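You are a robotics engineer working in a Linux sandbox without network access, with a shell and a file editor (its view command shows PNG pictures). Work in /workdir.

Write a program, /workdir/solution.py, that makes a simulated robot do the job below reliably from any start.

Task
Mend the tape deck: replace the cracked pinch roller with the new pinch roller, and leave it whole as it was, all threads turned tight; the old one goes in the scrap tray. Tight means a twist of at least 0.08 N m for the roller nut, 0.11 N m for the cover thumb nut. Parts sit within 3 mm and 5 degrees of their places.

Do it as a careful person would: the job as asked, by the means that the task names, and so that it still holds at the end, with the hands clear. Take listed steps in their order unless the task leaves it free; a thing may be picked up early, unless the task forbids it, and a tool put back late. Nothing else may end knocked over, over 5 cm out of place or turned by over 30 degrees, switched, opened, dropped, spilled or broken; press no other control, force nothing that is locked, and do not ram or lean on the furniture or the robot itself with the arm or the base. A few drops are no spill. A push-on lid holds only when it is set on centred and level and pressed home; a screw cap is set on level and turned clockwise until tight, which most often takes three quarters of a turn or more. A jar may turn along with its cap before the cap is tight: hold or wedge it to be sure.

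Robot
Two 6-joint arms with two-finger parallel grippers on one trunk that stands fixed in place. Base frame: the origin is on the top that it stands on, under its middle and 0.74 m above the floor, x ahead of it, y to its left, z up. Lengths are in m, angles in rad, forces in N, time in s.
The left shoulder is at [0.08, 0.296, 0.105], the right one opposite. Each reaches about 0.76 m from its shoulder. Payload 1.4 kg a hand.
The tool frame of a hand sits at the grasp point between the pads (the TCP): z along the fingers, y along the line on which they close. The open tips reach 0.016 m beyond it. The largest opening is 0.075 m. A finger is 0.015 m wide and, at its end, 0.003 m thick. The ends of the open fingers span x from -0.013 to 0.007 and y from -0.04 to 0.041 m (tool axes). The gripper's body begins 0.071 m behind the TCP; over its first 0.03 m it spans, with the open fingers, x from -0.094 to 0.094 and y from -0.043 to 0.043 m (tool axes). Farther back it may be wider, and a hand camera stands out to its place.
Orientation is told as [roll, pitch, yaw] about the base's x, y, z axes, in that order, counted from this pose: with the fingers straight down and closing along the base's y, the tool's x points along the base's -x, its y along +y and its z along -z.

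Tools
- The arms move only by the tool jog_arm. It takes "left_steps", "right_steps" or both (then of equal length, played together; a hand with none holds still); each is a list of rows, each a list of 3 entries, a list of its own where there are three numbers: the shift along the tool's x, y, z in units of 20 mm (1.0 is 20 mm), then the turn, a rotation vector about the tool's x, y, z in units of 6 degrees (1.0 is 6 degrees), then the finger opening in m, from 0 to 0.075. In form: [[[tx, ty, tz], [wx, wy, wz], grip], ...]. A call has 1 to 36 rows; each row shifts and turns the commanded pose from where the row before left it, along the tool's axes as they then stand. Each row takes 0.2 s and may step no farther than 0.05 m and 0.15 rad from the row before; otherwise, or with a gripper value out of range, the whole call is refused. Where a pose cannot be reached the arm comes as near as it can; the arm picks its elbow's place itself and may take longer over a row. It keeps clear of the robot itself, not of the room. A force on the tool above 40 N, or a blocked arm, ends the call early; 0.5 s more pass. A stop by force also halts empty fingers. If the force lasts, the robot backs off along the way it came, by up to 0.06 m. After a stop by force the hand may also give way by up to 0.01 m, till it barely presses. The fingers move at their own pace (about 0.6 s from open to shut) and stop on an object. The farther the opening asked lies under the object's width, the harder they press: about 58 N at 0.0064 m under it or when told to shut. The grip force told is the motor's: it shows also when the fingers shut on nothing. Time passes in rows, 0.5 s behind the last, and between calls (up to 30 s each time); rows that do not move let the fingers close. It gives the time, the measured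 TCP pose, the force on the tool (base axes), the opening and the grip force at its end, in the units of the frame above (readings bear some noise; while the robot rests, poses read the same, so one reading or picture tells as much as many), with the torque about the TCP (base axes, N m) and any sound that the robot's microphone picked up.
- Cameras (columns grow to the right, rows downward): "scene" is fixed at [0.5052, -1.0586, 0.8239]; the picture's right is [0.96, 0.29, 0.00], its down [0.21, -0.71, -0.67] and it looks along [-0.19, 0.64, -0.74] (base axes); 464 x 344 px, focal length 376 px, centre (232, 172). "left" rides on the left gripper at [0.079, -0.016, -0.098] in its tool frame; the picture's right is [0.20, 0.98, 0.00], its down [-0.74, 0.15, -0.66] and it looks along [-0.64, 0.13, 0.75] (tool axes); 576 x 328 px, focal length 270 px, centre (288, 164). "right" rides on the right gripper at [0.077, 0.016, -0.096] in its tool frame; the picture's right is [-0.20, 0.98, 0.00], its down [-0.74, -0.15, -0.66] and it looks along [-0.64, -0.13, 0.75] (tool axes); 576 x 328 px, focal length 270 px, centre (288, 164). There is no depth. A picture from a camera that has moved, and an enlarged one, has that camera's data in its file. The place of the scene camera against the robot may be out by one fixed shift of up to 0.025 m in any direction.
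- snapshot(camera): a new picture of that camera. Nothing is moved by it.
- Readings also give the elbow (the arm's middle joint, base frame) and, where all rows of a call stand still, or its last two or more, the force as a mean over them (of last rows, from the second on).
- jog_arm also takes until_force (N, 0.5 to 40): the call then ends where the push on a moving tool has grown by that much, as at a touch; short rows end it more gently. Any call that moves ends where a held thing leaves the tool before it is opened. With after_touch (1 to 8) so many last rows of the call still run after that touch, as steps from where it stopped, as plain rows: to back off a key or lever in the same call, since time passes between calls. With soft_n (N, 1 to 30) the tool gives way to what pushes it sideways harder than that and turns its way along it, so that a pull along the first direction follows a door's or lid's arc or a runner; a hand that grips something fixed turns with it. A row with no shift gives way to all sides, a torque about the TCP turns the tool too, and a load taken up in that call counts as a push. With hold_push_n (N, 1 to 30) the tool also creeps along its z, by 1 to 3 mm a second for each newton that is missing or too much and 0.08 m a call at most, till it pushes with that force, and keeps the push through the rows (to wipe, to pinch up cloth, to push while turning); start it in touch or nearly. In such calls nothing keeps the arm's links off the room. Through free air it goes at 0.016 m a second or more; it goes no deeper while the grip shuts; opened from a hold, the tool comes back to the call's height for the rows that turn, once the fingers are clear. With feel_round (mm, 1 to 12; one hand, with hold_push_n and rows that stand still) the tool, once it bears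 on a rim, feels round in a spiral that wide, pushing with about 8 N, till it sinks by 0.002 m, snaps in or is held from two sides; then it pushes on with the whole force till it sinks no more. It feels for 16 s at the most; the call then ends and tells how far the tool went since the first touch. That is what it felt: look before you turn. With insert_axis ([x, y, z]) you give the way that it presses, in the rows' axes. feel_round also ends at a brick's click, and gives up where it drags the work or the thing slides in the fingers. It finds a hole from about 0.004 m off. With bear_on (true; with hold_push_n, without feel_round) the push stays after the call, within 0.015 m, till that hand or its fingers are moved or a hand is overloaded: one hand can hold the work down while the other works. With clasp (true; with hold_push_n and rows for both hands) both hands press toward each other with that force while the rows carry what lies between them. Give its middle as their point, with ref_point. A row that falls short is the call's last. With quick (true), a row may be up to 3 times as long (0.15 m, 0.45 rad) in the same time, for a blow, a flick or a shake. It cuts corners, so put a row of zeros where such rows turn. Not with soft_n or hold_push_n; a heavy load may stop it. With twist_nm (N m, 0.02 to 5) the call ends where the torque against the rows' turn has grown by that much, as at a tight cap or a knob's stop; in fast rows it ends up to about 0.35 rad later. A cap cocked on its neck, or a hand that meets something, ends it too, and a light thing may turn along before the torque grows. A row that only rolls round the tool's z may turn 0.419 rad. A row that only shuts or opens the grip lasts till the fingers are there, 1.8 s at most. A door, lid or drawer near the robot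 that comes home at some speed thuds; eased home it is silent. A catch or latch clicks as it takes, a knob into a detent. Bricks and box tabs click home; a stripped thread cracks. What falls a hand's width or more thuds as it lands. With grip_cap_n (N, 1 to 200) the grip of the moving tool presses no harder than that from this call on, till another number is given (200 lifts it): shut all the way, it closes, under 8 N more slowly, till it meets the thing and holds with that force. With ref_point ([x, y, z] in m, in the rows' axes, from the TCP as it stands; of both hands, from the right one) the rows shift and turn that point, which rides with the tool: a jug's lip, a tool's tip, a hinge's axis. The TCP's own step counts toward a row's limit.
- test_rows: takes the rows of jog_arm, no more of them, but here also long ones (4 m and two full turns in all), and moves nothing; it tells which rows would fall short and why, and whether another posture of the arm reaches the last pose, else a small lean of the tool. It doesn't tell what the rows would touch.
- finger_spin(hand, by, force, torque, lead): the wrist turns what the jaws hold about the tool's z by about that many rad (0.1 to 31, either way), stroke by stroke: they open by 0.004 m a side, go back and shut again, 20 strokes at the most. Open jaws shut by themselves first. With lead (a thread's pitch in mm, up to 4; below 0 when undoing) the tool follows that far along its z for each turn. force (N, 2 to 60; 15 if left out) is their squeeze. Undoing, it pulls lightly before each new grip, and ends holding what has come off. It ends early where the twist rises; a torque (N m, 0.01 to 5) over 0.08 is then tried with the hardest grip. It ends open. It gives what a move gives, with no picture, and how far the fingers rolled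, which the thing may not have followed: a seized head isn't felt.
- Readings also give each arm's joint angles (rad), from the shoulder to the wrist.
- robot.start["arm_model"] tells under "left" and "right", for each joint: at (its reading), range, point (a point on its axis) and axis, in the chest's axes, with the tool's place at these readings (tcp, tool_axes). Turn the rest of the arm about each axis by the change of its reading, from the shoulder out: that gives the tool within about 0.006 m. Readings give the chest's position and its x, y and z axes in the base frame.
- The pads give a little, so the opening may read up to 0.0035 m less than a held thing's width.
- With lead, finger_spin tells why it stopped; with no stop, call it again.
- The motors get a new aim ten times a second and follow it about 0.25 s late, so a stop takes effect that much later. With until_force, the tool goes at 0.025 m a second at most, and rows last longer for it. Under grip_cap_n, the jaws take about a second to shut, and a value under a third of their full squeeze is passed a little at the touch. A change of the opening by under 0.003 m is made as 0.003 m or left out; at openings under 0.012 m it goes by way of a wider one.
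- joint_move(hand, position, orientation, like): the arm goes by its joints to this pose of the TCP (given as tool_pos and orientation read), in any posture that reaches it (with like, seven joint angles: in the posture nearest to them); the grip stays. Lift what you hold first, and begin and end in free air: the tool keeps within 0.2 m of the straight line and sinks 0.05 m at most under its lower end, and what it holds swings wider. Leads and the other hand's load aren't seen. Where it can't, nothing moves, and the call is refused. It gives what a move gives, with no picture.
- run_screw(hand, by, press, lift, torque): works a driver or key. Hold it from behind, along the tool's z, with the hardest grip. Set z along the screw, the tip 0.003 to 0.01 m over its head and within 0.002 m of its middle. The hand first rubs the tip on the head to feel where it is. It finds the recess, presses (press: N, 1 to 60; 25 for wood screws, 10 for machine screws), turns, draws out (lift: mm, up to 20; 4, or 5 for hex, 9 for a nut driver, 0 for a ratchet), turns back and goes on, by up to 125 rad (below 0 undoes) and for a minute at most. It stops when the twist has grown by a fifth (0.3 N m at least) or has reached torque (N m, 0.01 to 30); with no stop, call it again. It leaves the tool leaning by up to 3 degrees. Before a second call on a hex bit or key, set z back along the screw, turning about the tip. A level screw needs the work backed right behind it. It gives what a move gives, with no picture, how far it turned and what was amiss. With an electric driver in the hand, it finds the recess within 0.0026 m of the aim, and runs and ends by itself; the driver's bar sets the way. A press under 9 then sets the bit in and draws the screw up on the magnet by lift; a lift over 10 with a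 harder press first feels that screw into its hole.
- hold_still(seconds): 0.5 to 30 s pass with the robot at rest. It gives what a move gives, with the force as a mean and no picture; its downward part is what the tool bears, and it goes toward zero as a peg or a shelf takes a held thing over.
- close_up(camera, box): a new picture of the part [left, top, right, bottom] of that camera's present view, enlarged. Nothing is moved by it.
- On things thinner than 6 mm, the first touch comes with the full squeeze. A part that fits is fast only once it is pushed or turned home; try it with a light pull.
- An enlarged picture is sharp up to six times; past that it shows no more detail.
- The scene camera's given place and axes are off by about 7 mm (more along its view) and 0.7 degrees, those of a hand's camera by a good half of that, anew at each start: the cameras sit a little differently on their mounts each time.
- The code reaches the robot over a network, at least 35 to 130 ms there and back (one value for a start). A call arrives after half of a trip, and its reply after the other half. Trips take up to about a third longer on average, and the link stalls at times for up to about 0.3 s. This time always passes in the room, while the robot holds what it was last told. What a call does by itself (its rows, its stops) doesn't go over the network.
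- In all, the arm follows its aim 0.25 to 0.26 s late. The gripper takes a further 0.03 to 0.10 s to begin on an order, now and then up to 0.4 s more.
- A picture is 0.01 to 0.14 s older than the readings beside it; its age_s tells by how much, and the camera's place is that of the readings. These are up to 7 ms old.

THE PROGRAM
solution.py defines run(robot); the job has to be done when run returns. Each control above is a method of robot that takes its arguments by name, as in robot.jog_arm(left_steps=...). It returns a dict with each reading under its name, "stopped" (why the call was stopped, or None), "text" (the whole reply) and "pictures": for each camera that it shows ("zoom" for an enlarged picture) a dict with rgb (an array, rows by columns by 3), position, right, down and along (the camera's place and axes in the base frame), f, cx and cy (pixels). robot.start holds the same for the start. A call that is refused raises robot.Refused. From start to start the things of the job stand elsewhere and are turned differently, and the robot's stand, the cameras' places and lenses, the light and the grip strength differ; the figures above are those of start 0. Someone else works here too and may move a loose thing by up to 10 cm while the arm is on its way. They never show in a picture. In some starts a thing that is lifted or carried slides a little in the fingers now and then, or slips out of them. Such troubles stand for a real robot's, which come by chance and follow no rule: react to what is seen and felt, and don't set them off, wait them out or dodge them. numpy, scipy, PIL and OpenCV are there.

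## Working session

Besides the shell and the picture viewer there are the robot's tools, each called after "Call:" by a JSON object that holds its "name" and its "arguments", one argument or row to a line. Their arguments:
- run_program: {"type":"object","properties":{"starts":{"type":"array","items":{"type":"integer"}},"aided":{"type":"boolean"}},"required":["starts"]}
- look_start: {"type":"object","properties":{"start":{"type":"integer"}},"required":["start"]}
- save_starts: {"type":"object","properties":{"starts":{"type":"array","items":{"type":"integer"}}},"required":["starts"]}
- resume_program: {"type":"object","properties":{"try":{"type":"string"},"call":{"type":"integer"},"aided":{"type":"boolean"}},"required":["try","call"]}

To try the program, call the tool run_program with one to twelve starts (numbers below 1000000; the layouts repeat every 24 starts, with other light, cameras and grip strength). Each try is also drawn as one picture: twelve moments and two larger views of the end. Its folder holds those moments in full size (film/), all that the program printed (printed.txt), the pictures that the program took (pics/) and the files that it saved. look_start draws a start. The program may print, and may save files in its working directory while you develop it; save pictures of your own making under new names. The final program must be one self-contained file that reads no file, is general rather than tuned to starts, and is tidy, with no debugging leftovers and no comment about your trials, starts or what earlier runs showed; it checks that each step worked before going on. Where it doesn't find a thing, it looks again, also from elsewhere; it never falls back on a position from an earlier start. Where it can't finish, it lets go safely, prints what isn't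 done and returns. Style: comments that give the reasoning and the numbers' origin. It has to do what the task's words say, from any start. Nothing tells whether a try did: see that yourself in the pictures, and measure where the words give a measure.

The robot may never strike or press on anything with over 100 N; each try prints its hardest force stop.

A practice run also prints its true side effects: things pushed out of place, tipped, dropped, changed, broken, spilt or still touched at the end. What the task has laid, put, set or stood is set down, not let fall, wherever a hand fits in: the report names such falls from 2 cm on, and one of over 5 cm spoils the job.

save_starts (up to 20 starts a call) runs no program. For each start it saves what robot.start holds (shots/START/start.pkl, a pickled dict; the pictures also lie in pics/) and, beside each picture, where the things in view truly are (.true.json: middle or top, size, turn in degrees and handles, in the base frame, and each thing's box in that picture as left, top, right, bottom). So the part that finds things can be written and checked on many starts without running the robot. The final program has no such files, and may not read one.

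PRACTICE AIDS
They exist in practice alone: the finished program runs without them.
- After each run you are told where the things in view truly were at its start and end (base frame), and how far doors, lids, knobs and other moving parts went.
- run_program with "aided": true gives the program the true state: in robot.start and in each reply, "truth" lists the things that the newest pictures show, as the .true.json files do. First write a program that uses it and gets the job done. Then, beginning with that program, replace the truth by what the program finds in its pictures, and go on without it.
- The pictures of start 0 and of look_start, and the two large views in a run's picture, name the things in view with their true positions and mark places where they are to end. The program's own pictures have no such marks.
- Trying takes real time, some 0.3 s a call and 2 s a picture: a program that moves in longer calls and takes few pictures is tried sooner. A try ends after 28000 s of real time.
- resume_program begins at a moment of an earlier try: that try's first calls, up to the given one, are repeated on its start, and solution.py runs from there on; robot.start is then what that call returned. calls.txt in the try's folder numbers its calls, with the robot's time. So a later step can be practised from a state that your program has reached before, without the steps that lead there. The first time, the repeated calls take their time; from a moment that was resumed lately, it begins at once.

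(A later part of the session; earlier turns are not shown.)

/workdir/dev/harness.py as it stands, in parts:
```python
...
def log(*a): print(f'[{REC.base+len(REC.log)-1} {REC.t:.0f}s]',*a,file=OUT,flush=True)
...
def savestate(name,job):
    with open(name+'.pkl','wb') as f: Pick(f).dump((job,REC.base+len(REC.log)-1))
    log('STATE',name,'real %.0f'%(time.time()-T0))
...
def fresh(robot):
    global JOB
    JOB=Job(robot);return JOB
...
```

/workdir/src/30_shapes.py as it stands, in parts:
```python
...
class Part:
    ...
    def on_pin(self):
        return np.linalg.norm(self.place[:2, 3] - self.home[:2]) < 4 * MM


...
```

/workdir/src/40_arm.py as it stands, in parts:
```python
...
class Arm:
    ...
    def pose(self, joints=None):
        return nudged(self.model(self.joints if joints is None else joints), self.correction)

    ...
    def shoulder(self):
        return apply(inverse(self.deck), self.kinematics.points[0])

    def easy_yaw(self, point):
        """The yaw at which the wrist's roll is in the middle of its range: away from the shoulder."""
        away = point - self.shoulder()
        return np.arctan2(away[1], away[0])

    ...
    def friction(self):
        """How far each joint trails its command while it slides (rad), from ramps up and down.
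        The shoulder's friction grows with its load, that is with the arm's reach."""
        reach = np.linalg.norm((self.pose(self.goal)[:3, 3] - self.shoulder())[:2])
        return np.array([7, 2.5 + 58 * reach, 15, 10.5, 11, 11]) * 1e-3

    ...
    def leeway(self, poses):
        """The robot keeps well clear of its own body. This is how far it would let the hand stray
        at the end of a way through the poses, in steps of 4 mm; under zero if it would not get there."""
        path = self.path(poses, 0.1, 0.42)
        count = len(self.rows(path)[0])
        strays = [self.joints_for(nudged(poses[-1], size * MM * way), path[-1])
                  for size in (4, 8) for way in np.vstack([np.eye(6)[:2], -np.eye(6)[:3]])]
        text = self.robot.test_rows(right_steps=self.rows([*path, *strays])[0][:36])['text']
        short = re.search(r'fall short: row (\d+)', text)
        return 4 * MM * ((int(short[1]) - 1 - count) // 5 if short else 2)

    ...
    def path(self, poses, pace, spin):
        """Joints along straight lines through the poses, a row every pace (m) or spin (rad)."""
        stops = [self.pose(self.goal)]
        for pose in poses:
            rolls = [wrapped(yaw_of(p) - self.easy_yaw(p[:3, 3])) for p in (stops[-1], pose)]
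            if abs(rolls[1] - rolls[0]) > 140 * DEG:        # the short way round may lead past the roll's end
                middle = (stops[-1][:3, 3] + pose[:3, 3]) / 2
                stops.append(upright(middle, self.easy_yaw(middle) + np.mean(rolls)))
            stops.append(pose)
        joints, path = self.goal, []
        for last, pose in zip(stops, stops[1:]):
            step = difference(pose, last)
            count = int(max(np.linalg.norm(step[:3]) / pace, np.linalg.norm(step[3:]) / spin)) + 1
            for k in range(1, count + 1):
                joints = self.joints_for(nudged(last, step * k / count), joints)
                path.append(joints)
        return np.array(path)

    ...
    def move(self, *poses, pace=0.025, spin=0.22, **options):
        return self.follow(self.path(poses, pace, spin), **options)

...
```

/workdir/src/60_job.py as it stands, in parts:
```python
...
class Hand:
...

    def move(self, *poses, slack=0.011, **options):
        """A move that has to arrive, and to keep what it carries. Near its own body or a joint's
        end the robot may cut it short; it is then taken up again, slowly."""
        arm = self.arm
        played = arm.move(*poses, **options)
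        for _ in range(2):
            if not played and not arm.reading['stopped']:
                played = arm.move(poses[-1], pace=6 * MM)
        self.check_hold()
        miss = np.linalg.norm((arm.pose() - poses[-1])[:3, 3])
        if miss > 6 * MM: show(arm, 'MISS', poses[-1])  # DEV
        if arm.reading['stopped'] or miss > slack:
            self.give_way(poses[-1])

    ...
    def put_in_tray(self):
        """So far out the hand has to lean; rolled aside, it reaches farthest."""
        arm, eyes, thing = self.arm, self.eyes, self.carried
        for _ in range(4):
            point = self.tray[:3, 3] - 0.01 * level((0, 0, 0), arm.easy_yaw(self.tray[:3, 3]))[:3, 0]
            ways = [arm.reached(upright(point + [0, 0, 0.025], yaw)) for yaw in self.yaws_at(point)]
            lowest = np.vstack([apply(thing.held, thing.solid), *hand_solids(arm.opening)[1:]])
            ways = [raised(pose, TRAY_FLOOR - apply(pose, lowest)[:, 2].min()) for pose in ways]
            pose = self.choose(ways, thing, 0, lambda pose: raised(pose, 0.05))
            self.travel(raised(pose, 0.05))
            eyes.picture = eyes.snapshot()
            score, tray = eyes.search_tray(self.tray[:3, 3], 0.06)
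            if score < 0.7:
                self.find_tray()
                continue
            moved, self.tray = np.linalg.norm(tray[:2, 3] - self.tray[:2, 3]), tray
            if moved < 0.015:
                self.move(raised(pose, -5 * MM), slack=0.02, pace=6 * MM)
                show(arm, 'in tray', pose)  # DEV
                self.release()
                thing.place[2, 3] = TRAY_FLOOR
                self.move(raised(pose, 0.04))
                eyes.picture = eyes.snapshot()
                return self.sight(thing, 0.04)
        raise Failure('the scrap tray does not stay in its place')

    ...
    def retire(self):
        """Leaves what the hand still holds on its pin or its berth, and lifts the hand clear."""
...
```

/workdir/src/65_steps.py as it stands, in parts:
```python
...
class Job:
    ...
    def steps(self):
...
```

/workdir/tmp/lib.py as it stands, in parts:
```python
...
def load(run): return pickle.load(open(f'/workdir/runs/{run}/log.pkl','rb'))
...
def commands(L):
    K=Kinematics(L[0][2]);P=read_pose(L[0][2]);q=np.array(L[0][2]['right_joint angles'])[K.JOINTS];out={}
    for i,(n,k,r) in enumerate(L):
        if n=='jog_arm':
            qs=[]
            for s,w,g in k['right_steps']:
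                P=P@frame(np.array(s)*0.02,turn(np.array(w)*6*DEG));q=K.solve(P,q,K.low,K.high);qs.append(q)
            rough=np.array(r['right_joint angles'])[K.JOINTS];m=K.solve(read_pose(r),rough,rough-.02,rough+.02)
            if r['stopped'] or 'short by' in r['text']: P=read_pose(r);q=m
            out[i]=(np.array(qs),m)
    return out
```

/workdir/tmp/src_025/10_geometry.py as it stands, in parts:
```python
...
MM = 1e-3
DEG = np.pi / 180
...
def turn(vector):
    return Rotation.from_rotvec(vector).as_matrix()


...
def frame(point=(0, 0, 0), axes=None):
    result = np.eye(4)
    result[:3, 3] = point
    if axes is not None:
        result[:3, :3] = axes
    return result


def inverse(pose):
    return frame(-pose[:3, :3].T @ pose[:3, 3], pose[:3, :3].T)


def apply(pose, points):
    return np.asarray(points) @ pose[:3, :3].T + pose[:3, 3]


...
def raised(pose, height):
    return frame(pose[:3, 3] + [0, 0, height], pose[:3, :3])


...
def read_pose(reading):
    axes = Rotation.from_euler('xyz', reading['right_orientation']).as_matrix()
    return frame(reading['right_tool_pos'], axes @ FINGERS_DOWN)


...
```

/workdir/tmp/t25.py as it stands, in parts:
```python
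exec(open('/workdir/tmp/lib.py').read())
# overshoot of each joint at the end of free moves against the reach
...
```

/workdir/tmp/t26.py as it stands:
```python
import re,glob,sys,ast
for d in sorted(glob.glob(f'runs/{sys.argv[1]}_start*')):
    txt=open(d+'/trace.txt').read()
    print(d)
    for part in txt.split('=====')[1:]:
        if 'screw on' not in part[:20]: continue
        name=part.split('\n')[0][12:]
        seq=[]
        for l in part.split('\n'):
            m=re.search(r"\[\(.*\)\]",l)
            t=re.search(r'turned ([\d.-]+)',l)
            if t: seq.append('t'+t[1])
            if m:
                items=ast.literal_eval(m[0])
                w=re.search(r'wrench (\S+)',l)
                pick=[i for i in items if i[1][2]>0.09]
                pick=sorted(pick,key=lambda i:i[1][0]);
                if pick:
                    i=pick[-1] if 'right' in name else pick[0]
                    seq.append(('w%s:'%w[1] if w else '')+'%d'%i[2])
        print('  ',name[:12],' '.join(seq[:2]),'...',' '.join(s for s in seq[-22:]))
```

```bash
cd /workdir && sed -n 76,150p runs/025_start33/trace.txt | grep -v "^ " | awk '!/search/ || $0~/ 0\.[5-9]/' | cut -c1-150; ls runs/025_start33/pics | sed -n 20,50p | tr '\n' ' '
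```

```text
[84 167s]   search left thumb nut 0.55 [-76.   15.8 123. ]
[85 167s]   fit left thumb nut 0.21 16/78 [-75.6  14.7 110. ] d [ 0.4 -1.1  0. ] [ 0. -0. -0.]
[88 170s]   look 0.94 101 [ 1.1  0.  -0.2] [ 0.2 -0.3  0. ]
[88 170s]   search left thumb nut 0.91 [-68.3  13.9 123. ]
[89 170s]   fit left thumb nut 0.97 76/78 [-67.8  13.9 110. ] d [0.4 0.1 0. ] [-0. -0. -0.]
[93 170s] chose room 10 lean 0 roll 30
[96 175s]   look 0.92 230 [-1.1  0.5 -0.7] [0.3 0.2 0.2]
[96 175s]   search left thumb nut 0.86 [-68.8  15.  123. ]
[97 175s]   fit left thumb nut 0.92 72/78 [-68.7  14.6 110. ] d [ 0.1 -0.4  0. ] [-0.  0. -0.]
[99 177s]   look 0.96 206 [ 0.3  0.1 -0.3] [ 0.   0.1 -0.2]
[100 178s]     pulse [-0.3 -1.  -0.4  0.3] [ 0.  4.  3. -0.] [ 0.1  2.5  1.6 -0.2] [0.97, 1.36, 1.8, 1.5]
[100 178s] at left thumb nut err [0.1 0.4 0.5] yaw 68.5 tilt [0.1 0.2] F -0.1 0.4 0.1 M -0.03 0.0 0.02 w 36.5 0.1
[102 179s]   look 0.95 217 [-0.2  0.   0. ] [ 0. -0.  0.]
[103 179s]   fit left thumb nut 0.94 59/78 [-68.9  14.6 110. ] d [ 0.1 -0.1 -0. ] [-0.  0.  0.]
[103 179s] holds p [-68.7  15.  128.6] yaw 68.5 tilt [0.1 0.1] F -0.7 0.3 0.4 M -0.01 -0.01 0.03 w 21.8 23.2 held [ 0.5 -0.1 18.5]
[106 179s] chose room 10 lean 0 roll 30
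[110 185s]   look 0.97 147 [ 0.1 -0.4  0.3] [-0.1 -0.1 -0. ]
[111 185s]   fit left thumb nut 0.97 59/78 [ 0.5 -0.  18.5] d [-0.   0.1  0. ] [-0.  0.  0.]
[112 187s] down p [-65.   65.8  86.8] yaw 78.6 tilt [ 0.2 -0. ] F 0.7 0.2 2.9 M 0.06 0.05 -0.02 w 21.7 22.5 [ 0.9  1.4 -0.3]
[114 188s]   look 1.00 130 [ 0.  -0.3 -0.2] [-0.   0.1 -0. ]
[114 188s]   search left thumb nut 0.78 [-65.   64.5  81.5]
[115 188s]   fit left thumb nut 0.95 74/78 [-65.   64.6  68.5] d [-0.   0.1  0. ] [ 0. -0.  0.]
[115 188s] STATE s2 real 377
[115 188s] ===== 3 take off the right thumb nut
[118 193s]   look 0.92 143 [ 0.2 -0.3 -0.8] [0.1 0.3 0. ]
[118 193s]   search right thumb nut 0.87 [ 70.1   0.4 123. ]
[119 193s]   fit right thumb nut 0.92 72/78 [ 70.6   0.3 110. ] d [ 0.4 -0.1  0. ] [ 0. -0.  0.]
[121 195s]   look 0.97 143 [ 0.1 -0.1 -0.2] [ 0.  -0.1 -0.1]
[121 195s] at right thumb nut err [ 0.4  0.6 -0.1] yaw 19.6 tilt [ 0.1 -0.1] F -0.3 -0.2 -0.1 M 0.0 -0.01 -0.02 w 36.7 0.1
[123 200s] turned 0.38 err [1.1 0.2 0.2] yaw 139.6 tilt [ 0.1 -0.2] F -1.1 -0.9 -0.5 M -0.06 0.09 -0.03 w 21.5 21.6
[125 206s] back err [ 0.2  0.2 -0.8] yaw -106.2 tilt [ 0.4 -0.2] F -0.1 -0.6 0.0 M 0.01 -0.03 0.02 w 36.5 0.1
[127 212s] turned 1.07 err [ 1.8 -1.1 -1.2] yaw 140.2 tilt [-0.7 -0.2] F 0.1 -0.1 1.1 M 0.0 -0.12 0.05 w 21.8 22.7
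[129 218s] back err [-0.4  0.9 -0.9] yaw -106.1 tilt [ 0.2 -0.1] F 0.0 -0.3 -0.2 M 0.03 0.02 -0.02 w 36.9 0.1
[131 224s] turned 1.75 err [ 1.8 -1.3 -1. ] yaw 140.2 tilt [-0.6 -0.1] F -0.8 -0.5 -1.2 M 0.03 -0.13 0.01 w 22.0 25.0
[133 230s] back err [ 0.3  0.6 -1.5] yaw -106.2 tilt [ 0.2 -0.1] F -0.7 -0.3 0.1 M -0.05 0.0 0.02 w 37.1 0.1
[134 231s]     pulse [-0.3 -0.6  1.5 -0.2] [-6.1  0.   0.  -0. ] [-2.1  0.4 -2.8 -2. ] [1.05, 1.36, 1.8, 1.5]
[136 237s] turned 2.43 err [ 1.8 -0.5 -1.4] yaw 140.0 tilt [-0.8 -0.1] F 0.7 -0.5 -0.2 M 0.01 0.01 0.02 w 21.8 22.1
[138 243s] back err [ 0.1  0.9 -0.9] yaw -106.1 tilt [ 0.2 -0.2] F -0.7 0.5 -0.4 M -0.02 -0.01 0.04 w 36.9 0.0
[140 249s] turned 3.12 err [ 2.1 -0.9 -1.2] yaw 139.9 tilt [-0.7 -0. ] F 1.2 -0.2 -0.3 M -0.01 0.08 0.0 w 21.5 21.0
[142 255s] back err [ 0.5  0.5 -0.8] yaw -106.1 tilt [ 0.1 -0. ] F -0.4 0.9 -0.1 M -0.02 0.05 0.01 w 37.4 0.0
[144 262s] turned 3.80 err [ 2.6 -1.5 -1. ] yaw 139.7 tilt [-0.9 -0. ] F -0.5 -0.1 1.0 M -0.01 0.0 -0.01 w 21.3 24.9
[146 267s] back err [ 0.8  0.6 -1.2] yaw -106.1 tilt [ 0.  -0.1] F -1.0 0.2 -0.3 M 0.02 0.01 -0.01 w 37.3 0.1
[148 274s] turned 4.48 err [ 2.  -0.6 -1.4] yaw 139.7 tilt [-0.6  0.2] F 0.4 0.0 0.0 M 0.01 0.04 0.0 w 21.6 21.3
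[150 280s] back err [ 0.1  1.1 -1.1] yaw -106.0 tilt [ 0. -0.] F -1.1 -0.8 -1.3 M 0.04 -0.03 0.01 w 36.7 0.0
[152 286s] turned 5.17 err [ 2.3 -1.2 -1.2] yaw 139.5 tilt [-0.8 -0.1] F -0.1 -2.0 -0.2 M 0.03 0.01 -0.02 w 22.0 21.0
[154 292s] back err [ 0.1  1.2 -1.8] yaw -106.0 tilt [ 0. -0.] F 0.6 0.0 0.5 M 0.01 -0.01 0.04 w 37.1 0.0
[155 293s]     pulse [-0.1 -1.2  1.8 -0.4] [-7.6  0.   6.8 -0. ] [-1.4  0.5  8.7 -0.8] [1.19, 1.36, 1.73, 1.5]
[156 294s]     pulse [-0.2  0.3  1.8 -0.5] [-6.2 -0.  -0.  -0. ] [-5.5  0.5  1.1  2.1] [1.2, 1.36, 1.73, 1.5]
[158 300s] turned 5.85 err [ 0.7 -0.8  0.8] yaw 139.6 tilt [-0.8  0.3] F 0.8 0.8 -1.1 M -0.03 -0.06 0.01 w 22.1 22.8
[160 306s] back err [-0.2  1.1 -0.3] yaw -106.0 tilt [ 0.1 -0.2] F -0.1 0.6 -0.2 M -0.01 0.02 0.05 w 37.1 0.1
[162 309s] pull 7.6 err [-0.5  0.   7.6] yaw -106.0 tilt [ 0.2 -2.1] F -0.5 -1.0 0.6 M 0.02 -0.01 0.01 w 21.7 22.2
[163 311s] slid p [ 71.    1.  145.4] yaw -105.9 tilt [-0.7 -0.1] F -0.6 -0.1 -0.3 M 0.01 -0.04 0.01 w 21.7 22.2 [-0.4 -0.5 -0.9]
[166 311s] chose room 10 lean 1 roll 30
[170 318s]   look 0.96 107 [-1.   1.1  0.8] [-0.1  0.2  0.3]
[171 318s]   fit right thumb nut 0.85 53/78 [-0.6 -0.2 17.3] d [ 0.4  1.  -0. ] [-0. -0. -0.]
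[171 318s]   fit right thumb nut 0.89 55/78 [-0.8 -0.3 17.5] d [0.2 0.9 0.1] [ 0.  -0.3 -0. ]
[172 321s] down p [67.2 64.3 85.4] yaw 60.7 tilt [0.2 0.7] F -1.0 -0.3 3.1 M 0.01 0.01 0.04 w 21.7 21.7 [ 1.7  1.  -0.6]
[174 322s]   look 0.69 72 [-0.5 -0.1  0.4] [-0.3 -0.1 -0.3]
[174 322s]   search right thumb nut 0.76 [67.7 65.  81.5]
[175 322s]   fit right thumb nut 0.90 70/78 [67.1 64.8 68.5] d [-0.6 -0.2  0. ] [-0.  0.  0.]
[175 322s] STATE s3 real 657
[175 322s] ===== 4 take off the cover
[179 327s]   look 0.96 156 [ 0.7 -1.2 -0.4] [-0.  -0.2 -0.1]
[179 327s]   search head cover 0.82 [  0.2   0.4 110. ]
[179 327s]   fit head cover 0.91 149/174 [ 0.6  0.2 68.9] d [ 0.4 -0.2 -0.1] [ 0.  -0.   0.8]
[181 331s]   look 1.00 17 [0.7 0.  0.3] [-0.2  0.1 -0.1]
[182 332s]     pulse [-0.8 -0.2 -0.5  0.2] [ 0.   3.4 -0.   0. ] [-0.1  4.1 -0.1  0.1] [1.2, 1.33, 1.73, 1.5]
[182 332s] at head cover err [-0.1 -0.1  0.7] yaw 0.6 tilt [-0.1  0.1] F 0.2 -1.2 -0.6 M -0.02 0.0 -0.01 w 70.7 0.1
[184 333s]   look 1.00 17 [ 1.  -0.1  0.3] [-0.1  0.1  0. ]
[184 333s]   fit head cover 0.85 86/174 [ 0.4  0.2 68.8] d [-0.2  0.  -0.2] [-0.   0.   0.2]
015_right.png 018_right.json 018_right.png 020_right.json 020_right.png 021_zoom.json 021_zoom.png 023_right.json 023_right.png 095_right.json 095_right.png 096_zoom.json 096_zoom.png 099_right.json 099_right.png 102_right.json 102_right.png 104_zoom.json 104_zoom.png 107_right.json 107_right.png 108_zoom.json 108_zoom.png 111_right.json 111_right.png 112_zoom.json 112_zoom.png 120_right.json 120_right.png 121_zoom.json 121_zoom.png 
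```

```bash
cd /workdir && python3 - <<'EOF'
exec(open('/workdir/tmp/lib.py').read())
L=load('026_start35')
for i in range(300,346):
    n,k,r=L[i]
    if n=='test_rows': print(i,len(k['right_steps']),r['text'][-420:].replace('\n',' | '))
    elif n=='jog_arm': print(i,'jog',len(k['right_steps']),r['right_joint angles'],r['right_tool_pos'])
EOF
grep -n "chose" runs/026_start35/trace.txt | sed -n 7,12p
```

```text
300 21 every row is in reach
301 jog 9 [-0.709, 0.686, 0.0, 0.798, 1.323, 1.587, -1.85] [0.4228, -0.6698, 0.1677]
302 jog 32 [1.279, -0.293, 0.0, 1.953, 1.408, 1.562, -0.977] [0.147, -0.1316, 0.1539]
305 16 right hand would fall short: row 3, 4, 5, 6, 7, 8, 9, 10, 11, 12, 13, 14, 15, 16 (row 3: the arm would meet the robot's body; short by 0.031 m and 0.052 rad; no clear posture reaches the last pose from here; it does with the tool turned by [0.209, -0.14, -0.017] rad about the base axes)
306 16 right hand would fall short: row 3, 4, 5, 6, 7, 8, 9, 10, 11, 12, 13, 14, 15, 16 (row 3: the arm would meet the robot's body; short by 0.034 m and 0.105 rad; no clear posture reaches the last pose from here; it does with the tool turned by [0.244, -0.105, -0.017] rad about the base axes)
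307 16 right hand would fall short: row 3, 4, 5, 6, 7, 8, 9, 10, 11, 12, 13, 14, 15, 16 (row 3: the arm would meet the robot's body; short by 0.035 m and 0.14 rad; another posture of the arm reaches the last pose)
308 18 every row is in reach
309 16 right hand would fall short: row 3, 4, 5, 6, 7, 8, 9, 10, 11, 12, 13, 14, 15, 16 (row 3: the arm would meet the robot's body; short by 0.024 m and 0.122 rad; another posture of the arm reaches the last pose)
310 20 every row is in reach
311 jog 12 [1.655, -0.244, 0.0, 1.911, 1.401, 1.56, 1.208] [-0.0001, -0.0967, 0.1567]
312 jog 11 [1.667, -0.209, 0.0, 2.309, 0.972, 1.56, 1.218] [-0.0024, -0.0967, 0.051]
315 jog 6 [1.665, -0.194, 0.0, 2.358, 0.885, 1.56, 1.213] [-0.0027, -0.0923, 0.0368]
316 jog 5 [1.663, -0.194, 0.0, 2.358, 0.881, 1.56, 1.213] [-0.0029, -0.0913, 0.0367]
317 jog 5 [1.663, -0.194, 0.0, 2.358, 0.881, 1.56, 1.213] [-0.0029, -0.0914, 0.0366]
318 jog 6 [1.662, -0.202, 0.0, 2.327, 0.939, 1.559, 1.211] [-0.0019, -0.0945, 0.0454]
319 19 every row is in reach
320 jog 10 [1.653, -0.232, 0.0, 1.923, 1.377, 1.559, 1.203] [-0.0003, -0.0925, 0.152]
321 jog 11 [1.656, -0.234, 0.0, 1.92, 1.382, 1.557, 1.201] [-0.0013, -0.0938, 0.1533]
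322 jog 12 [1.279, -0.293, 0.0, 1.939, 1.414, 1.56, -0.979] [0.1473, -0.1302, 0.1572]
325 16 right hand would fall short: row 3, 4, 5, 6, 7, 8, 9, 10, 11, 12, 13, 14, 15, 16 (row 3: the arm would meet the robot's body; short by 0.027 m and 0.052 rad; no clear posture reaches the last pose from here; it does with the tool turned by [0.209, -0.14, -0.017] rad about the base axes)
326 16 right hand would fall short: row 3, 4, 5, 6, 7, 8, 9, 10, 11, 12, 13, 14, 15, 16 (row 3: the arm would meet the robot's body; short by 0.03 m and 0.087 rad; no clear posture reaches the last pose from here; it does with the tool turned by [0.244, -0.105, -0.017] rad about the base axes)
327 16 right hand would fall short: row 3, 4, 5, 6, 7, 8, 9, 10, 11, 12, 13, 14, 15, 16 (row 3: the arm would meet the robot's body; short by 0.03 m and 0.122 rad; no clear posture reaches the last pose from here; it does with the tool turned by [0.244, -0.07, -0.017] rad about the base axes)
328 16 right hand would fall short: row 3, 4, 5, 6, 7, 8, 9, 10, 11, 12, 13, 14, 15, 16 (row 3: the arm would meet the robot's body; short by 0.016 m and 0.07 rad; another posture of the arm reaches the last pose)
329 18 every row is in reach
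330 jog 9 [2.068, -0.244, 0.0, 1.899, 1.396, 1.552, -1.152] [-0.0073, -0.0983, 0.1587]
331 jog 11 [2.075, -0.26, 0.0, 2.131, 1.161, 1.557, -1.157] [-0.0094, -0.0954, 0.1037]
332 jog 11 [2.075, -0.26, 0.0, 2.133, 1.147, 1.559, -1.157] [-0.0109, -0.0928, 0.1034]
333 jog 11 [2.075, -0.26, 0.0, 2.133, 1.147, 1.559, -1.157] [-0.0109, -0.0928, 0.1033]
334 jog 6 [2.07, -0.262, 0.0, 2.096, 1.203, 1.559, -1.166] [-0.0078, -0.0958, 0.1126]
335 16 every row is in reach
336 jog 5 [2.073, -0.246, 0.0, 1.929, 1.36, 1.566, -1.169] [-0.0076, -0.0945, 0.1525]
337 jog 11 [2.082, -0.234, 0.0, 1.939, 1.377, 1.581, -1.168] [-0.0044, -0.0994, 0.1479]
338 jog 8 [1.292, -0.295, 0.0, 1.96, 1.428, 1.59, -0.962] [0.1474, -0.1385, 0.1539]
341 16 right hand would fall short: row 3, 4, 5, 6, 7, 8, 9, 10, 11, 12, 13, 14, 15, 16 (row 3: the arm would meet the robot's body; short by 0.03 m and 0.052 rad; no clear posture reaches the last pose from here; it does with the tool turned by [0.209, -0.157, -0.017] rad about the base axes)
342 16 right hand would fall short: row 3, 4, 5, 6, 7, 8, 9, 10, 11, 12, 13, 14, 15, 16 (row 3: the arm would meet the robot's body; short by 0.032 m and 0.087 rad; no clear posture reaches the last pose from here; it does with the tool turned by [0.244, -0.105, -0.017] rad about the base axes)
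343 16 right hand would fall short: row 3, 4, 5, 6, 7, 8, 9, 10, 11, 12, 13, 14, 15, 16 (row 3: the arm would meet the robot's body; short by 0.033 m and 0.122 rad; another posture of the arm reaches the last pose)
344 18 every row is in reach
345 jog 11 [1.29, -0.293, 0.0, 1.951, 1.433, 1.593, -0.96] [0.1482, -0.1383, 0.1555]
215:[310 582s] chose room 10 lean 0 roll -80
242:[329 603s] chose room 10 lean 0 roll 80
269:[344 617s] chose room 10 lean 0 roll 100
301:[380 657s] chose room 10 lean 0 roll 60
331:[417 687s] chose room 10 lean 0 roll 20
453:[552 898s] chose room 10 lean 0 roll 30
```

```bash
cd /workdir && python3 - <<'EOF'
def sub(f,a,b):
    s=open(f).read();assert s.count(a)==1,(f,a,s.count(a));open(f,'w').write(s.replace(a,b))
A='src/40_arm.py';H='src/60_job.py'
sub(A,"""        \"\"\"Joints along straight lines through the poses, a row every pace (m) or spin (rad).\"\"\"""",
"""        \"\"\"Joints along straight lines through the poses, a row every pace (m) or spin (rad),
        and every 25 mm of height.\"\"\"""")
sub(A,"""            count = int(max(np.linalg.norm(step[:3]) / pace, np.linalg.norm(step[3:]) / spin)) + 1
""","""            count = 1 + int(max(np.linalg.norm(step[:3]) / pace, np.linalg.norm(step[3:]) / spin, abs(step[2]) / 0.025))
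""")
sub(A,"""    def easy_yaw(self, point):""","""    def reach(self):
        return np.linalg.norm((self.pose(self.goal)[:3, 3] - self.shoulder())[:2])

    def easy_yaw(self, point):""")
sub(A,"""        reach = np.linalg.norm((self.pose(self.goal)[:3, 3] - self.shoulder())[:2])
        return np.array([7, 2.5 + 58 * reach, 15, 10.5, 11, 11]) * 1e-3""","""        return np.array([7, 2.5 + 58 * self.reach(), 15, 10.5, 11, 11]) * 1e-3""")
sub(H,"""    def move(self, *poses, slack=0.011, **options):""","""    def move(self, *poses, slack=0.0, **options):""")
sub(H,"""        if arm.reading['stopped'] or miss > slack:""","""        # In free air the soft arm ends up to 11 mm off, and more when it is stretched out.
        if arm.reading['stopped'] or miss > max(slack, 11 * MM, 0.035 * arm.reach()):""")
sub(H,"self.move(raised(pose, -5 * MM), slack=0.02, pace=6 * MM)","self.move(raised(pose, -5 * MM), slack=0.025, pace=6 * MM)")
sub(H,"self.move(raised(pose, 0.04))","self.move(raised(pose, 0.04), pace=0.012)")
EOF
cat > dev/e18.py <<'EOF'
# fault injection: the fingers let go of a carried thing once in about half of the carries
class Dropper:
    def __init__(s,r,p):
        s.r=r;s.start=r.start;s.Refused=r.Refused;s.p=p
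        s.rng=np.random.default_rng(int(r.start['pictures']['scene']['rgb'].astype(int).sum()));s.step=0;s.seen={};s.thing=None
    def __getattr__(s,n): return getattr(s.r,n)
    def jog_arm(s,right_steps,**k):
        thing=JOB and JOB.hand.carried
        if not thing: s.thing=None;return s.r.jog_arm(right_steps=right_steps,**k)
        P=JOB.hand.arm.pose()
        if s.thing is not thing: s.thing=thing;s.z0=P[2,3]-(.012 if isinstance(thing,Nut) and thing.on_pin() else 0)
        if s.step not in s.seen:
            s.seen[s.step]=int(s.rng.integers(0,3) if s.rng.random()<.55 else s.rng.integers(3,11)) if s.rng.random()<s.p(s.step) else None
        if s.seen[s.step] is not None:
            for i,(t,w,g) in enumerate(right_steps):
                P=P@frame(np.array(t)*.02,turn(np.array(w)*6*DEG))
                if P[2,3]-s.z0>.025:
                    s.seen[s.step]-=1
                    if s.seen[s.step]<0:
                        s.seen[s.step]=None;z=[[0,0,0],[0,0,0],0]
                        go=(right_steps[i+1:i+4]+[z]*3)[:3];wide=min(thing.width+.012,.075)
                        log('DROP',thing.name,'at',(P@thing.held)[:3,3]*1e3)
                        s.r.jog_arm(right_steps=(right_steps[:i+1]+[[a,b,wide] for a,b,_ in go])[:36],**k)
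                        s.r.hold_still(seconds=.6)
                        r=s.r.jog_arm(right_steps=[[[0,0,0],[0,0,0],0.005]])
                        r=s.r.hold_still(seconds=1.5)
                        log('LIES',[(t['name'][:12],(apply(inverse(JOB.hand.arm.deck),t['centre'])*1e3).round().tolist(),t['tilt']) for t in r.get('truth',[]) if 'centre' in t and any(w in t['name'] for w in thing.name.split()[-1:]+['washer']*(thing.name=='spacer'))])
                        return dict(r,stopped='dropped by the harness')
        return s.r.jog_arm(right_steps=right_steps,**k)
CHANCE=lambda step:.5
def main(robot):
    robot.r=D=Dropper(robot.r,CHANCE)
    job=fresh(robot)
    try:
        for i,(name,step) in enumerate(job.steps()):
            D.step=i;log('=====',i,name);step();savestate('s%d'%i,job)
    finally: job.hand.retire()
EOF
dev/build.sh dev/e18.py; python3 -c "
import pickle
L=pickle.load(open('runs/026_start35/log.pkl','rb'))
print(sorted({t['name'] for n,k,r in L for t in r.get('truth',[])}))"
```

```text
built
['cover thumb nut', 'cracked pinch roller', 'deck scrap', 'head cover', 'leaflet', 'new pinch roller', 'nylon spacer', 'roller nut', 'scrap tray', 'tape deck']
```

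Call:
{"name": "run_program", "arguments": {
  "starts": [72,73,74,75,76,77,78,80,82,86,87,94],
  "aided": true
}}

```text
start 72: the program ran to its end; ended at 3095 s after 1835 calls; force stops 0; side effects: none; picture: runs/027_start72/film.png
truly, at the start (base frame, m): new pinch roller middle [0.117, -0.137, 0.007], turned -136.0 degrees; head cover middle [0.298, -0.38, 0.09], turned -45.0 degrees; cover thumb nut middle [0.249, -0.331, 0.116], turned -45.0 degrees; cover thumb nut middle [0.348, -0.43, 0.116], turned -61.0 degrees; deck scrap top [0.442, -0.64, 0.004], turned -82.0 degrees; tape deck middle [0.361, -0.318, 0.062], turned -45.0 degrees; scrap tray middle [0.442, -0.64, 0.013], turned -82.0 degrees; leaflet middle [0.55, -0.099, 0.133], turned -43.0 degrees
truly, at the end (base frame, m): head cover middle [0.299, -0.38, 0.09], turned -45.0 degrees; cover thumb nut middle [0.294, -0.29, 0.075], turned 106.0 degrees; cover thumb nut middle [0.389, -0.387, 0.075], turned -108.0 degrees; cracked pinch roller middle [0.444, -0.639, 0.011], turned -26.0 degrees; deck scrap top [0.442, -0.64, 0.004], turned -82.0 degrees; tape deck middle [0.361, -0.318, 0.062], turned -45.0 degrees; leaflet middle [0.55, -0.099, 0.133], turned -43.0 degrees; scrap tray middle [0.442, -0.64, 0.013], turned -82.0 degrees
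EXC <run_path>.Failure: the left thumb nut does not run down its thread

start 73: the program ran to its end; ended at 1551 s after 1044 calls; force stops 0; side effects: none; picture: runs/027_start73/film.png
truly, at the start (base frame, m): new pinch roller middle [0.157, -0.18, 0.007], turned -26.0 degrees; head cover middle [0.298, -0.38, 0.09], turned -45.0 degrees; cover thumb nut middle [0.249, -0.331, 0.116], turned -45.0 degrees; cover thumb nut middle [0.348, -0.43, 0.116], turned -45.0 degrees; deck scrap top [0.493, -0.567, 0.004], turned -54.0 degrees; tape deck middle [0.361, -0.318, 0.062], turned -45.0 degrees; scrap tray middle [0.493, -0.567, 0.013], turned -54.0 degrees
truly, at the end (base frame, m): head cover middle [0.299, -0.381, 0.089], turned -45.0 degrees; cover thumb nut middle [0.249, -0.331, 0.116], turned -37.0 degrees; cover thumb nut middle [0.348, -0.43, 0.116], turned 167.0 degrees; cracked pinch roller middle [0.489, -0.563, 0.011], turned 129.0 degrees; deck scrap top [0.493, -0.567, 0.004], turned -54.0 degrees; tape deck middle [0.361, -0.318, 0.062], turned -45.0 degrees; scrap tray middle [0.493, -0.567, 0.013], turned -54.0 degrees; leaflet middle [0.633, -0.158, 0.133], turned -51.0 degrees

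start 74: the program ran to its end; ended at 1346 s after 815 calls; force stops 0; side effects: none; picture: runs/027_start74/film.png
truly, at the start (base frame, m): new pinch roller middle [0.159, -0.162, 0.007], turned -79.0 degrees; head cover middle [0.298, -0.38, 0.09], turned -45.0 degrees; cover thumb nut middle [0.249, -0.331, 0.116], turned -45.0 degrees; cover thumb nut middle [0.348, -0.43, 0.116], turned -45.0 degrees; deck scrap top [0.488, -0.604, 0.004], turned -54.0 degrees; tape deck middle [0.361, -0.318, 0.062], turned -45.0 degrees; scrap tray middle [0.488, -0.604, 0.013], turned -54.0 degrees; leaflet middle [0.557, -0.086, 0.133], turned -52.0 degrees
truly, at the end (base frame, m): head cover middle [0.299, -0.382, 0.089], turned -45.0 degrees; cover thumb nut middle [0.249, -0.331, 0.116], turned -34.0 degrees; cover thumb nut middle [0.348, -0.43, 0.116], turned -92.0 degrees; cracked pinch roller middle [0.484, -0.599, 0.011], turned -18.0 degrees; deck scrap top [0.488, -0.604, 0.004], turned -54.0 degrees; tape deck middle [0.361, -0.318, 0.062], turned -45.0 degrees; scrap tray middle [0.488, -0.604, 0.013], turned -54.0 degrees; leaflet middle [0.557, -0.086, 0.133], turned -52.0 degrees

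start 75: the program ran to its end; ended at 350 s after 241 calls; force stops 0; side effects: none; picture: runs/027_start75/film.png
truly, at the start (base frame, m): new pinch roller middle [0.228, -0.086, 0.007], turned -89.0 degrees; head cover middle [0.298, -0.38, 0.09], turned -45.0 degrees; cover thumb nut middle [0.249, -0.331, 0.116], turned -45.0 degrees; cover thumb nut middle [0.348, -0.43, 0.116], turned -64.0 degrees; deck scrap top [0.586, -0.521, 0.004], turned -68.0 degrees; tape deck middle [0.361, -0.318, 0.062], turned -45.0 degrees; scrap tray middle [0.586, -0.521, 0.013], turned -68.0 degrees
truly, at the end (base frame, m): new pinch roller middle [0.228, -0.086, 0.007], turned -89.0 degrees; head cover middle [0.298, -0.38, 0.09], turned -45.0 degrees; cover thumb nut middle [0.232, -0.337, 0.121], turned 47.0 degrees; cover thumb nut middle [0.348, -0.43, 0.116], turned -63.0 degrees; deck scrap top [0.586, -0.521, 0.004], turned -68.0 degrees; tape deck middle [0.361, -0.318, 0.062], turned -45.0 degrees; scrap tray middle [0.586, -0.521, 0.013], turned -68.0 degrees; leaflet middle [0.652, -0.186, 0.133], turned -40.0 degrees
EXC <run_path>.Failure: the left thumb nut was not found

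start 76: the program ran to its end; ended at 635 s after 345 calls; force stops 0; side effects: none; picture: runs/027_start76/film.png
truly, at the start (base frame, m): new pinch roller middle [0.172, -0.109, 0.007], turned -103.0 degrees; head cover middle [0.298, -0.38, 0.09], turned -45.0 degrees; cover thumb nut middle [0.249, -0.331, 0.116], turned -45.0 degrees; cover thumb nut middle [0.348, -0.43, 0.116], turned -69.0 degrees; deck scrap top [0.571, -0.492, 0.004], turned -47.0 degrees; tape deck middle [0.361, -0.318, 0.062], turned -45.0 degrees; scrap tray middle [0.571, -0.492, 0.013], turned -47.0 degrees
truly, at the end (base frame, m): new pinch roller middle [0.172, -0.109, 0.007], turned -103.0 degrees; nylon spacer middle [0.31, -0.397, 0.09], turned -45.0 degrees; head cover middle [0.392, -0.287, 0.089], turned 45.0 degrees; roller nut middle [0.305, -0.396, 0.106], turned 131.0 degrees; cover thumb nut middle [0.295, -0.288, 0.075], turned 3.0 degrees; cover thumb nut middle [0.39, -0.382, 0.075], turned -117.0 degrees; cracked pinch roller middle [0.31, -0.397, 0.08], turned -45.0 degrees; deck scrap top [0.571, -0.492, 0.004], turned -47.0 degrees; tape deck middle [0.361, -0.318, 0.062], turned -45.0 degrees; leaflet middle [0.558, -0.144, 0.133], turned -45.0 degrees
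EXC <run_path>.Failure: the roller nut was not found

start 77: the program ran to its end; ended at 433 s after 234 calls; force stops 0; side effects: none; picture: runs/027_start77/film.png
truly, at the start (base frame, m): new pinch roller middle [0.121, -0.14, 0.007], turned 118.0 degrees; head cover middle [0.298, -0.38, 0.09], turned -45.0 degrees; cover thumb nut middle [0.249, -0.331, 0.116], turned -45.0 degrees; cover thumb nut middle [0.348, -0.43, 0.116], turned -59.0 degrees; deck scrap top [0.616, -0.512, 0.004], turned -69.0 degrees; tape deck middle [0.361, -0.318, 0.062], turned -45.0 degrees; leaflet middle [0.556, -0.095, 0.133], turned -43.0 degrees
truly, at the end (base frame, m): new pinch roller middle [0.121, -0.14, 0.007], turned 118.0 degrees; head cover middle [0.397, -0.284, 0.089], turned 44.0 degrees; roller nut middle [0.31, -0.397, 0.099], turned -45.0 degrees; cover thumb nut middle [0.299, -0.289, 0.075], turned -131.0 degrees; cover thumb nut middle [0.39, -0.381, 0.075], turned -90.0 degrees; cracked pinch roller middle [0.31, -0.397, 0.08], turned -45.0 degrees; deck scrap top [0.616, -0.512, 0.004], turned -69.0 degrees; tape deck middle [0.361, -0.318, 0.062], turned -45.0 degrees; leaflet middle [0.556, -0.095, 0.133], turned -43.0 degrees; scrap tray middle [0.616, -0.512, 0.013], turned -69.0 degrees
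EXC <run_path>.Failure: the head cover is lost again and again

start 78: the program ran to its end; ended at 1199 s after 811 calls; force stops 0; side effects: none; picture: runs/027_start78/film.png
truly, at the start (base frame, m): new pinch roller middle [0.258, -0.114, 0.007], turned -122.0 degrees; head cover middle [0.298, -0.38, 0.09], turned -45.0 degrees; cover thumb nut middle [0.249, -0.331, 0.116], turned -45.0 degrees; cover thumb nut middle [0.348, -0.43, 0.116], turned -45.0 degrees; deck scrap top [0.511, -0.561, 0.004], turned -25.0 degrees; tape deck middle [0.361, -0.318, 0.062], turned -45.0 degrees; leaflet middle [0.514, -0.026, 0.133], turned -51.0 degrees; scrap tray middle [0.511, -0.561, 0.013], turned -25.0 degrees
truly, at the end (base frame, m): head cover middle [0.297, -0.381, 0.09], turned -45.0 degrees; cover thumb nut middle [0.28, -0.307, 0.075], turned -10.0 degrees; cover thumb nut middle [0.389, -0.38, 0.075], turned -71.0 degrees; cracked pinch roller middle [0.505, -0.562, 0.011], turned 130.0 degrees; deck scrap top [0.511, -0.561, 0.004], turned -25.0 degrees; tape deck middle [0.361, -0.318, 0.062], turned -45.0 degrees; leaflet middle [0.514, -0.026, 0.133], turned -51.0 degrees; scrap tray middle [0.511, -0.561, 0.013], turned -25.0 degrees
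EXC <run_path>.Failure: the left thumb nut is lost again and again

start 80: the program ran to its end; ended at 669 s after 360 calls; force stops 0; side effects: none; picture: runs/027_start80/film.png
truly, at the start (base frame, m): new pinch roller middle [0.129, -0.156, 0.007], turned -18.0 degrees; head cover middle [0.298, -0.381, 0.09], turned -45.0 degrees; cover thumb nut middle [0.249, -0.331, 0.116], turned -45.0 degrees; cover thumb nut middle [0.348, -0.43, 0.117], turned 48.0 degrees; deck scrap top [0.465, -0.633, 0.004], turned -22.0 degrees; tape deck middle [0.361, -0.318, 0.062], turned -45.0 degrees; scrap tray middle [0.465, -0.633, 0.013], turned -22.0 degrees
truly, at the end (base frame, m): new pinch roller middle [0.129, -0.156, 0.007], turned -18.0 degrees; nylon spacer middle [0.271, -0.398, 0.078], turned 69.0 degrees; head cover middle [0.392, -0.287, 0.089], turned 45.0 degrees; roller nut middle [0.372, -0.474, 0.074], turned -79.0 degrees; cover thumb nut middle [0.297, -0.288, 0.075], turned 2.0 degrees; cover thumb nut middle [0.39, -0.38, 0.075], turned 143.0 degrees; cracked pinch roller middle [0.31, -0.397, 0.08], turned -45.0 degrees; deck scrap top [0.465, -0.633, 0.004], turned -22.0 degrees; tape deck middle [0.361, -0.318, 0.062], turned -45.0 degrees; leaflet middle [0.587, -0.147, 0.133], turned -40.0 degrees
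EXC <run_path>.Failure: the spacer was not found

start 82: the program ran to its end; ended at 1353 s after 802 calls; force stops 0; side effects: none; picture: runs/027_start82/film.png
truly, at the start (base frame, m): new pinch roller middle [0.132, -0.087, 0.007], turned 5.0 degrees; head cover middle [0.298, -0.381, 0.09], turned -45.0 degrees; cover thumb nut middle [0.249, -0.331, 0.116], turned -45.0 degrees; cover thumb nut middle [0.347, -0.43, 0.116], turned -67.0 degrees; deck scrap top [0.567, -0.568, 0.004], turned -22.0 degrees; tape deck middle [0.36, -0.319, 0.062], turned -45.0 degrees; leaflet middle [0.521, -0.026, 0.133], turned -46.0 degrees; scrap tray middle [0.567, -0.568, 0.013], turned -22.0 degrees
truly, at the end (base frame, m): head cover middle [0.298, -0.38, 0.089], turned -46.0 degrees; cover thumb nut middle [0.249, -0.331, 0.116], turned -37.0 degrees; cover thumb nut middle [0.347, -0.43, 0.116], turned -159.0 degrees; cracked pinch roller middle [0.562, -0.57, 0.011], turned -11.0 degrees; deck scrap top [0.564, -0.569, 0.004], turned -22.0 degrees; tape deck middle [0.36, -0.319, 0.062], turned -45.0 degrees; scrap tray middle [0.564, -0.569, 0.013], turned -22.0 degrees; leaflet middle [0.521, -0.026, 0.133], turned -46.0 degrees

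start 86: the program ran to its end; ended at 1280 s after 734 calls; force stops 0; side effects: none; picture: runs/027_start86/film.png
truly, at the start (base frame, m): new pinch roller middle [0.122, -0.165, 0.007], turned 150.0 degrees; head cover middle [0.298, -0.38, 0.09], turned -45.0 degrees; cover thumb nut middle [0.249, -0.331, 0.116], turned -45.0 degrees; cover thumb nut middle [0.348, -0.43, 0.116], turned -70.0 degrees; deck scrap top [0.521, -0.566, 0.004], turned -29.0 degrees; tape deck middle [0.361, -0.318, 0.062], turned -45.0 degrees; scrap tray middle [0.521, -0.566, 0.013], turned -29.0 degrees; leaflet middle [0.527, -0.09, 0.133], turned -40.0 degrees
truly, at the end (base frame, m): head cover middle [0.298, -0.38, 0.089], turned -45.0 degrees; cover thumb nut middle [0.249, -0.331, 0.116], turned -36.0 degrees; cover thumb nut middle [0.348, -0.43, 0.116], turned 162.0 degrees; cracked pinch roller middle [0.518, -0.563, 0.011], turned -8.0 degrees; deck scrap top [0.521, -0.566, 0.004], turned -29.0 degrees; tape deck middle [0.361, -0.318, 0.062], turned -45.0 degrees; scrap tray middle [0.521, -0.566, 0.013], turned -29.0 degrees; leaflet middle [0.527, -0.09, 0.133], turned -40.0 degrees

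start 87: the program ran to its end; ended at 580 s after 281 calls; force stops 0; side effects: none; picture: runs/027_start87/film.png
truly, at the start (base frame, m): new pinch roller middle [0.087, -0.086, 0.007], turned 1.0 degrees; head cover middle [0.298, -0.38, 0.09], turned -45.0 degrees; cover thumb nut middle [0.249, -0.331, 0.116], turned -45.0 degrees; cover thumb nut middle [0.348, -0.43, 0.116], turned -57.0 degrees; deck scrap top [0.502, -0.628, 0.004], turned -48.0 degrees; tape deck middle [0.361, -0.318, 0.062], turned -45.0 degrees; scrap tray middle [0.502, -0.628, 0.013], turned -48.0 degrees
truly, at the end (base frame, m): 
EXC <run_path>.Failure: the hand has no room at the roller nut

start 94: the program ran to its end; ended at 211 s after 115 calls; force stops 0; side effects: none; picture: runs/027_start94/film.png
truly, at the start (base frame, m): new pinch roller middle [0.24, -0.109, 0.007], turned 88.0 degrees; head cover middle [0.298, -0.38, 0.09], turned -45.0 degrees; cover thumb nut middle [0.249, -0.331, 0.116], turned -45.0 degrees; cover thumb nut middle [0.348, -0.43, 0.116], turned -63.0 degrees; deck scrap top [0.584, -0.528, 0.004], turned -12.0 degrees; tape deck middle [0.361, -0.318, 0.062], turned -45.0 degrees; scrap tray middle [0.584, -0.528, 0.013], turned -12.0 degrees
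truly, at the end (base frame, m): new pinch roller middle [0.24, -0.109, 0.007], turned 88.0 degrees; head cover middle [0.298, -0.38, 0.09], turned -45.0 degrees; cover thumb nut middle [0.249, -0.331, 0.121], turned -176.0 degrees; cover thumb nut middle [0.348, -0.43, 0.116], turned -63.0 degrees; deck scrap top [0.584, -0.528, 0.004], turned -12.0 degrees; tape deck middle [0.361, -0.318, 0.062], turned -45.0 degrees; leaflet middle [0.609, -0.132, 0.133], turned -47.0 degrees; scrap tray middle [0.584, -0.528, 0.013], turned -12.0 degrees
EXC <run_path>.Failure: the left thumb nut sticks on its pin
```

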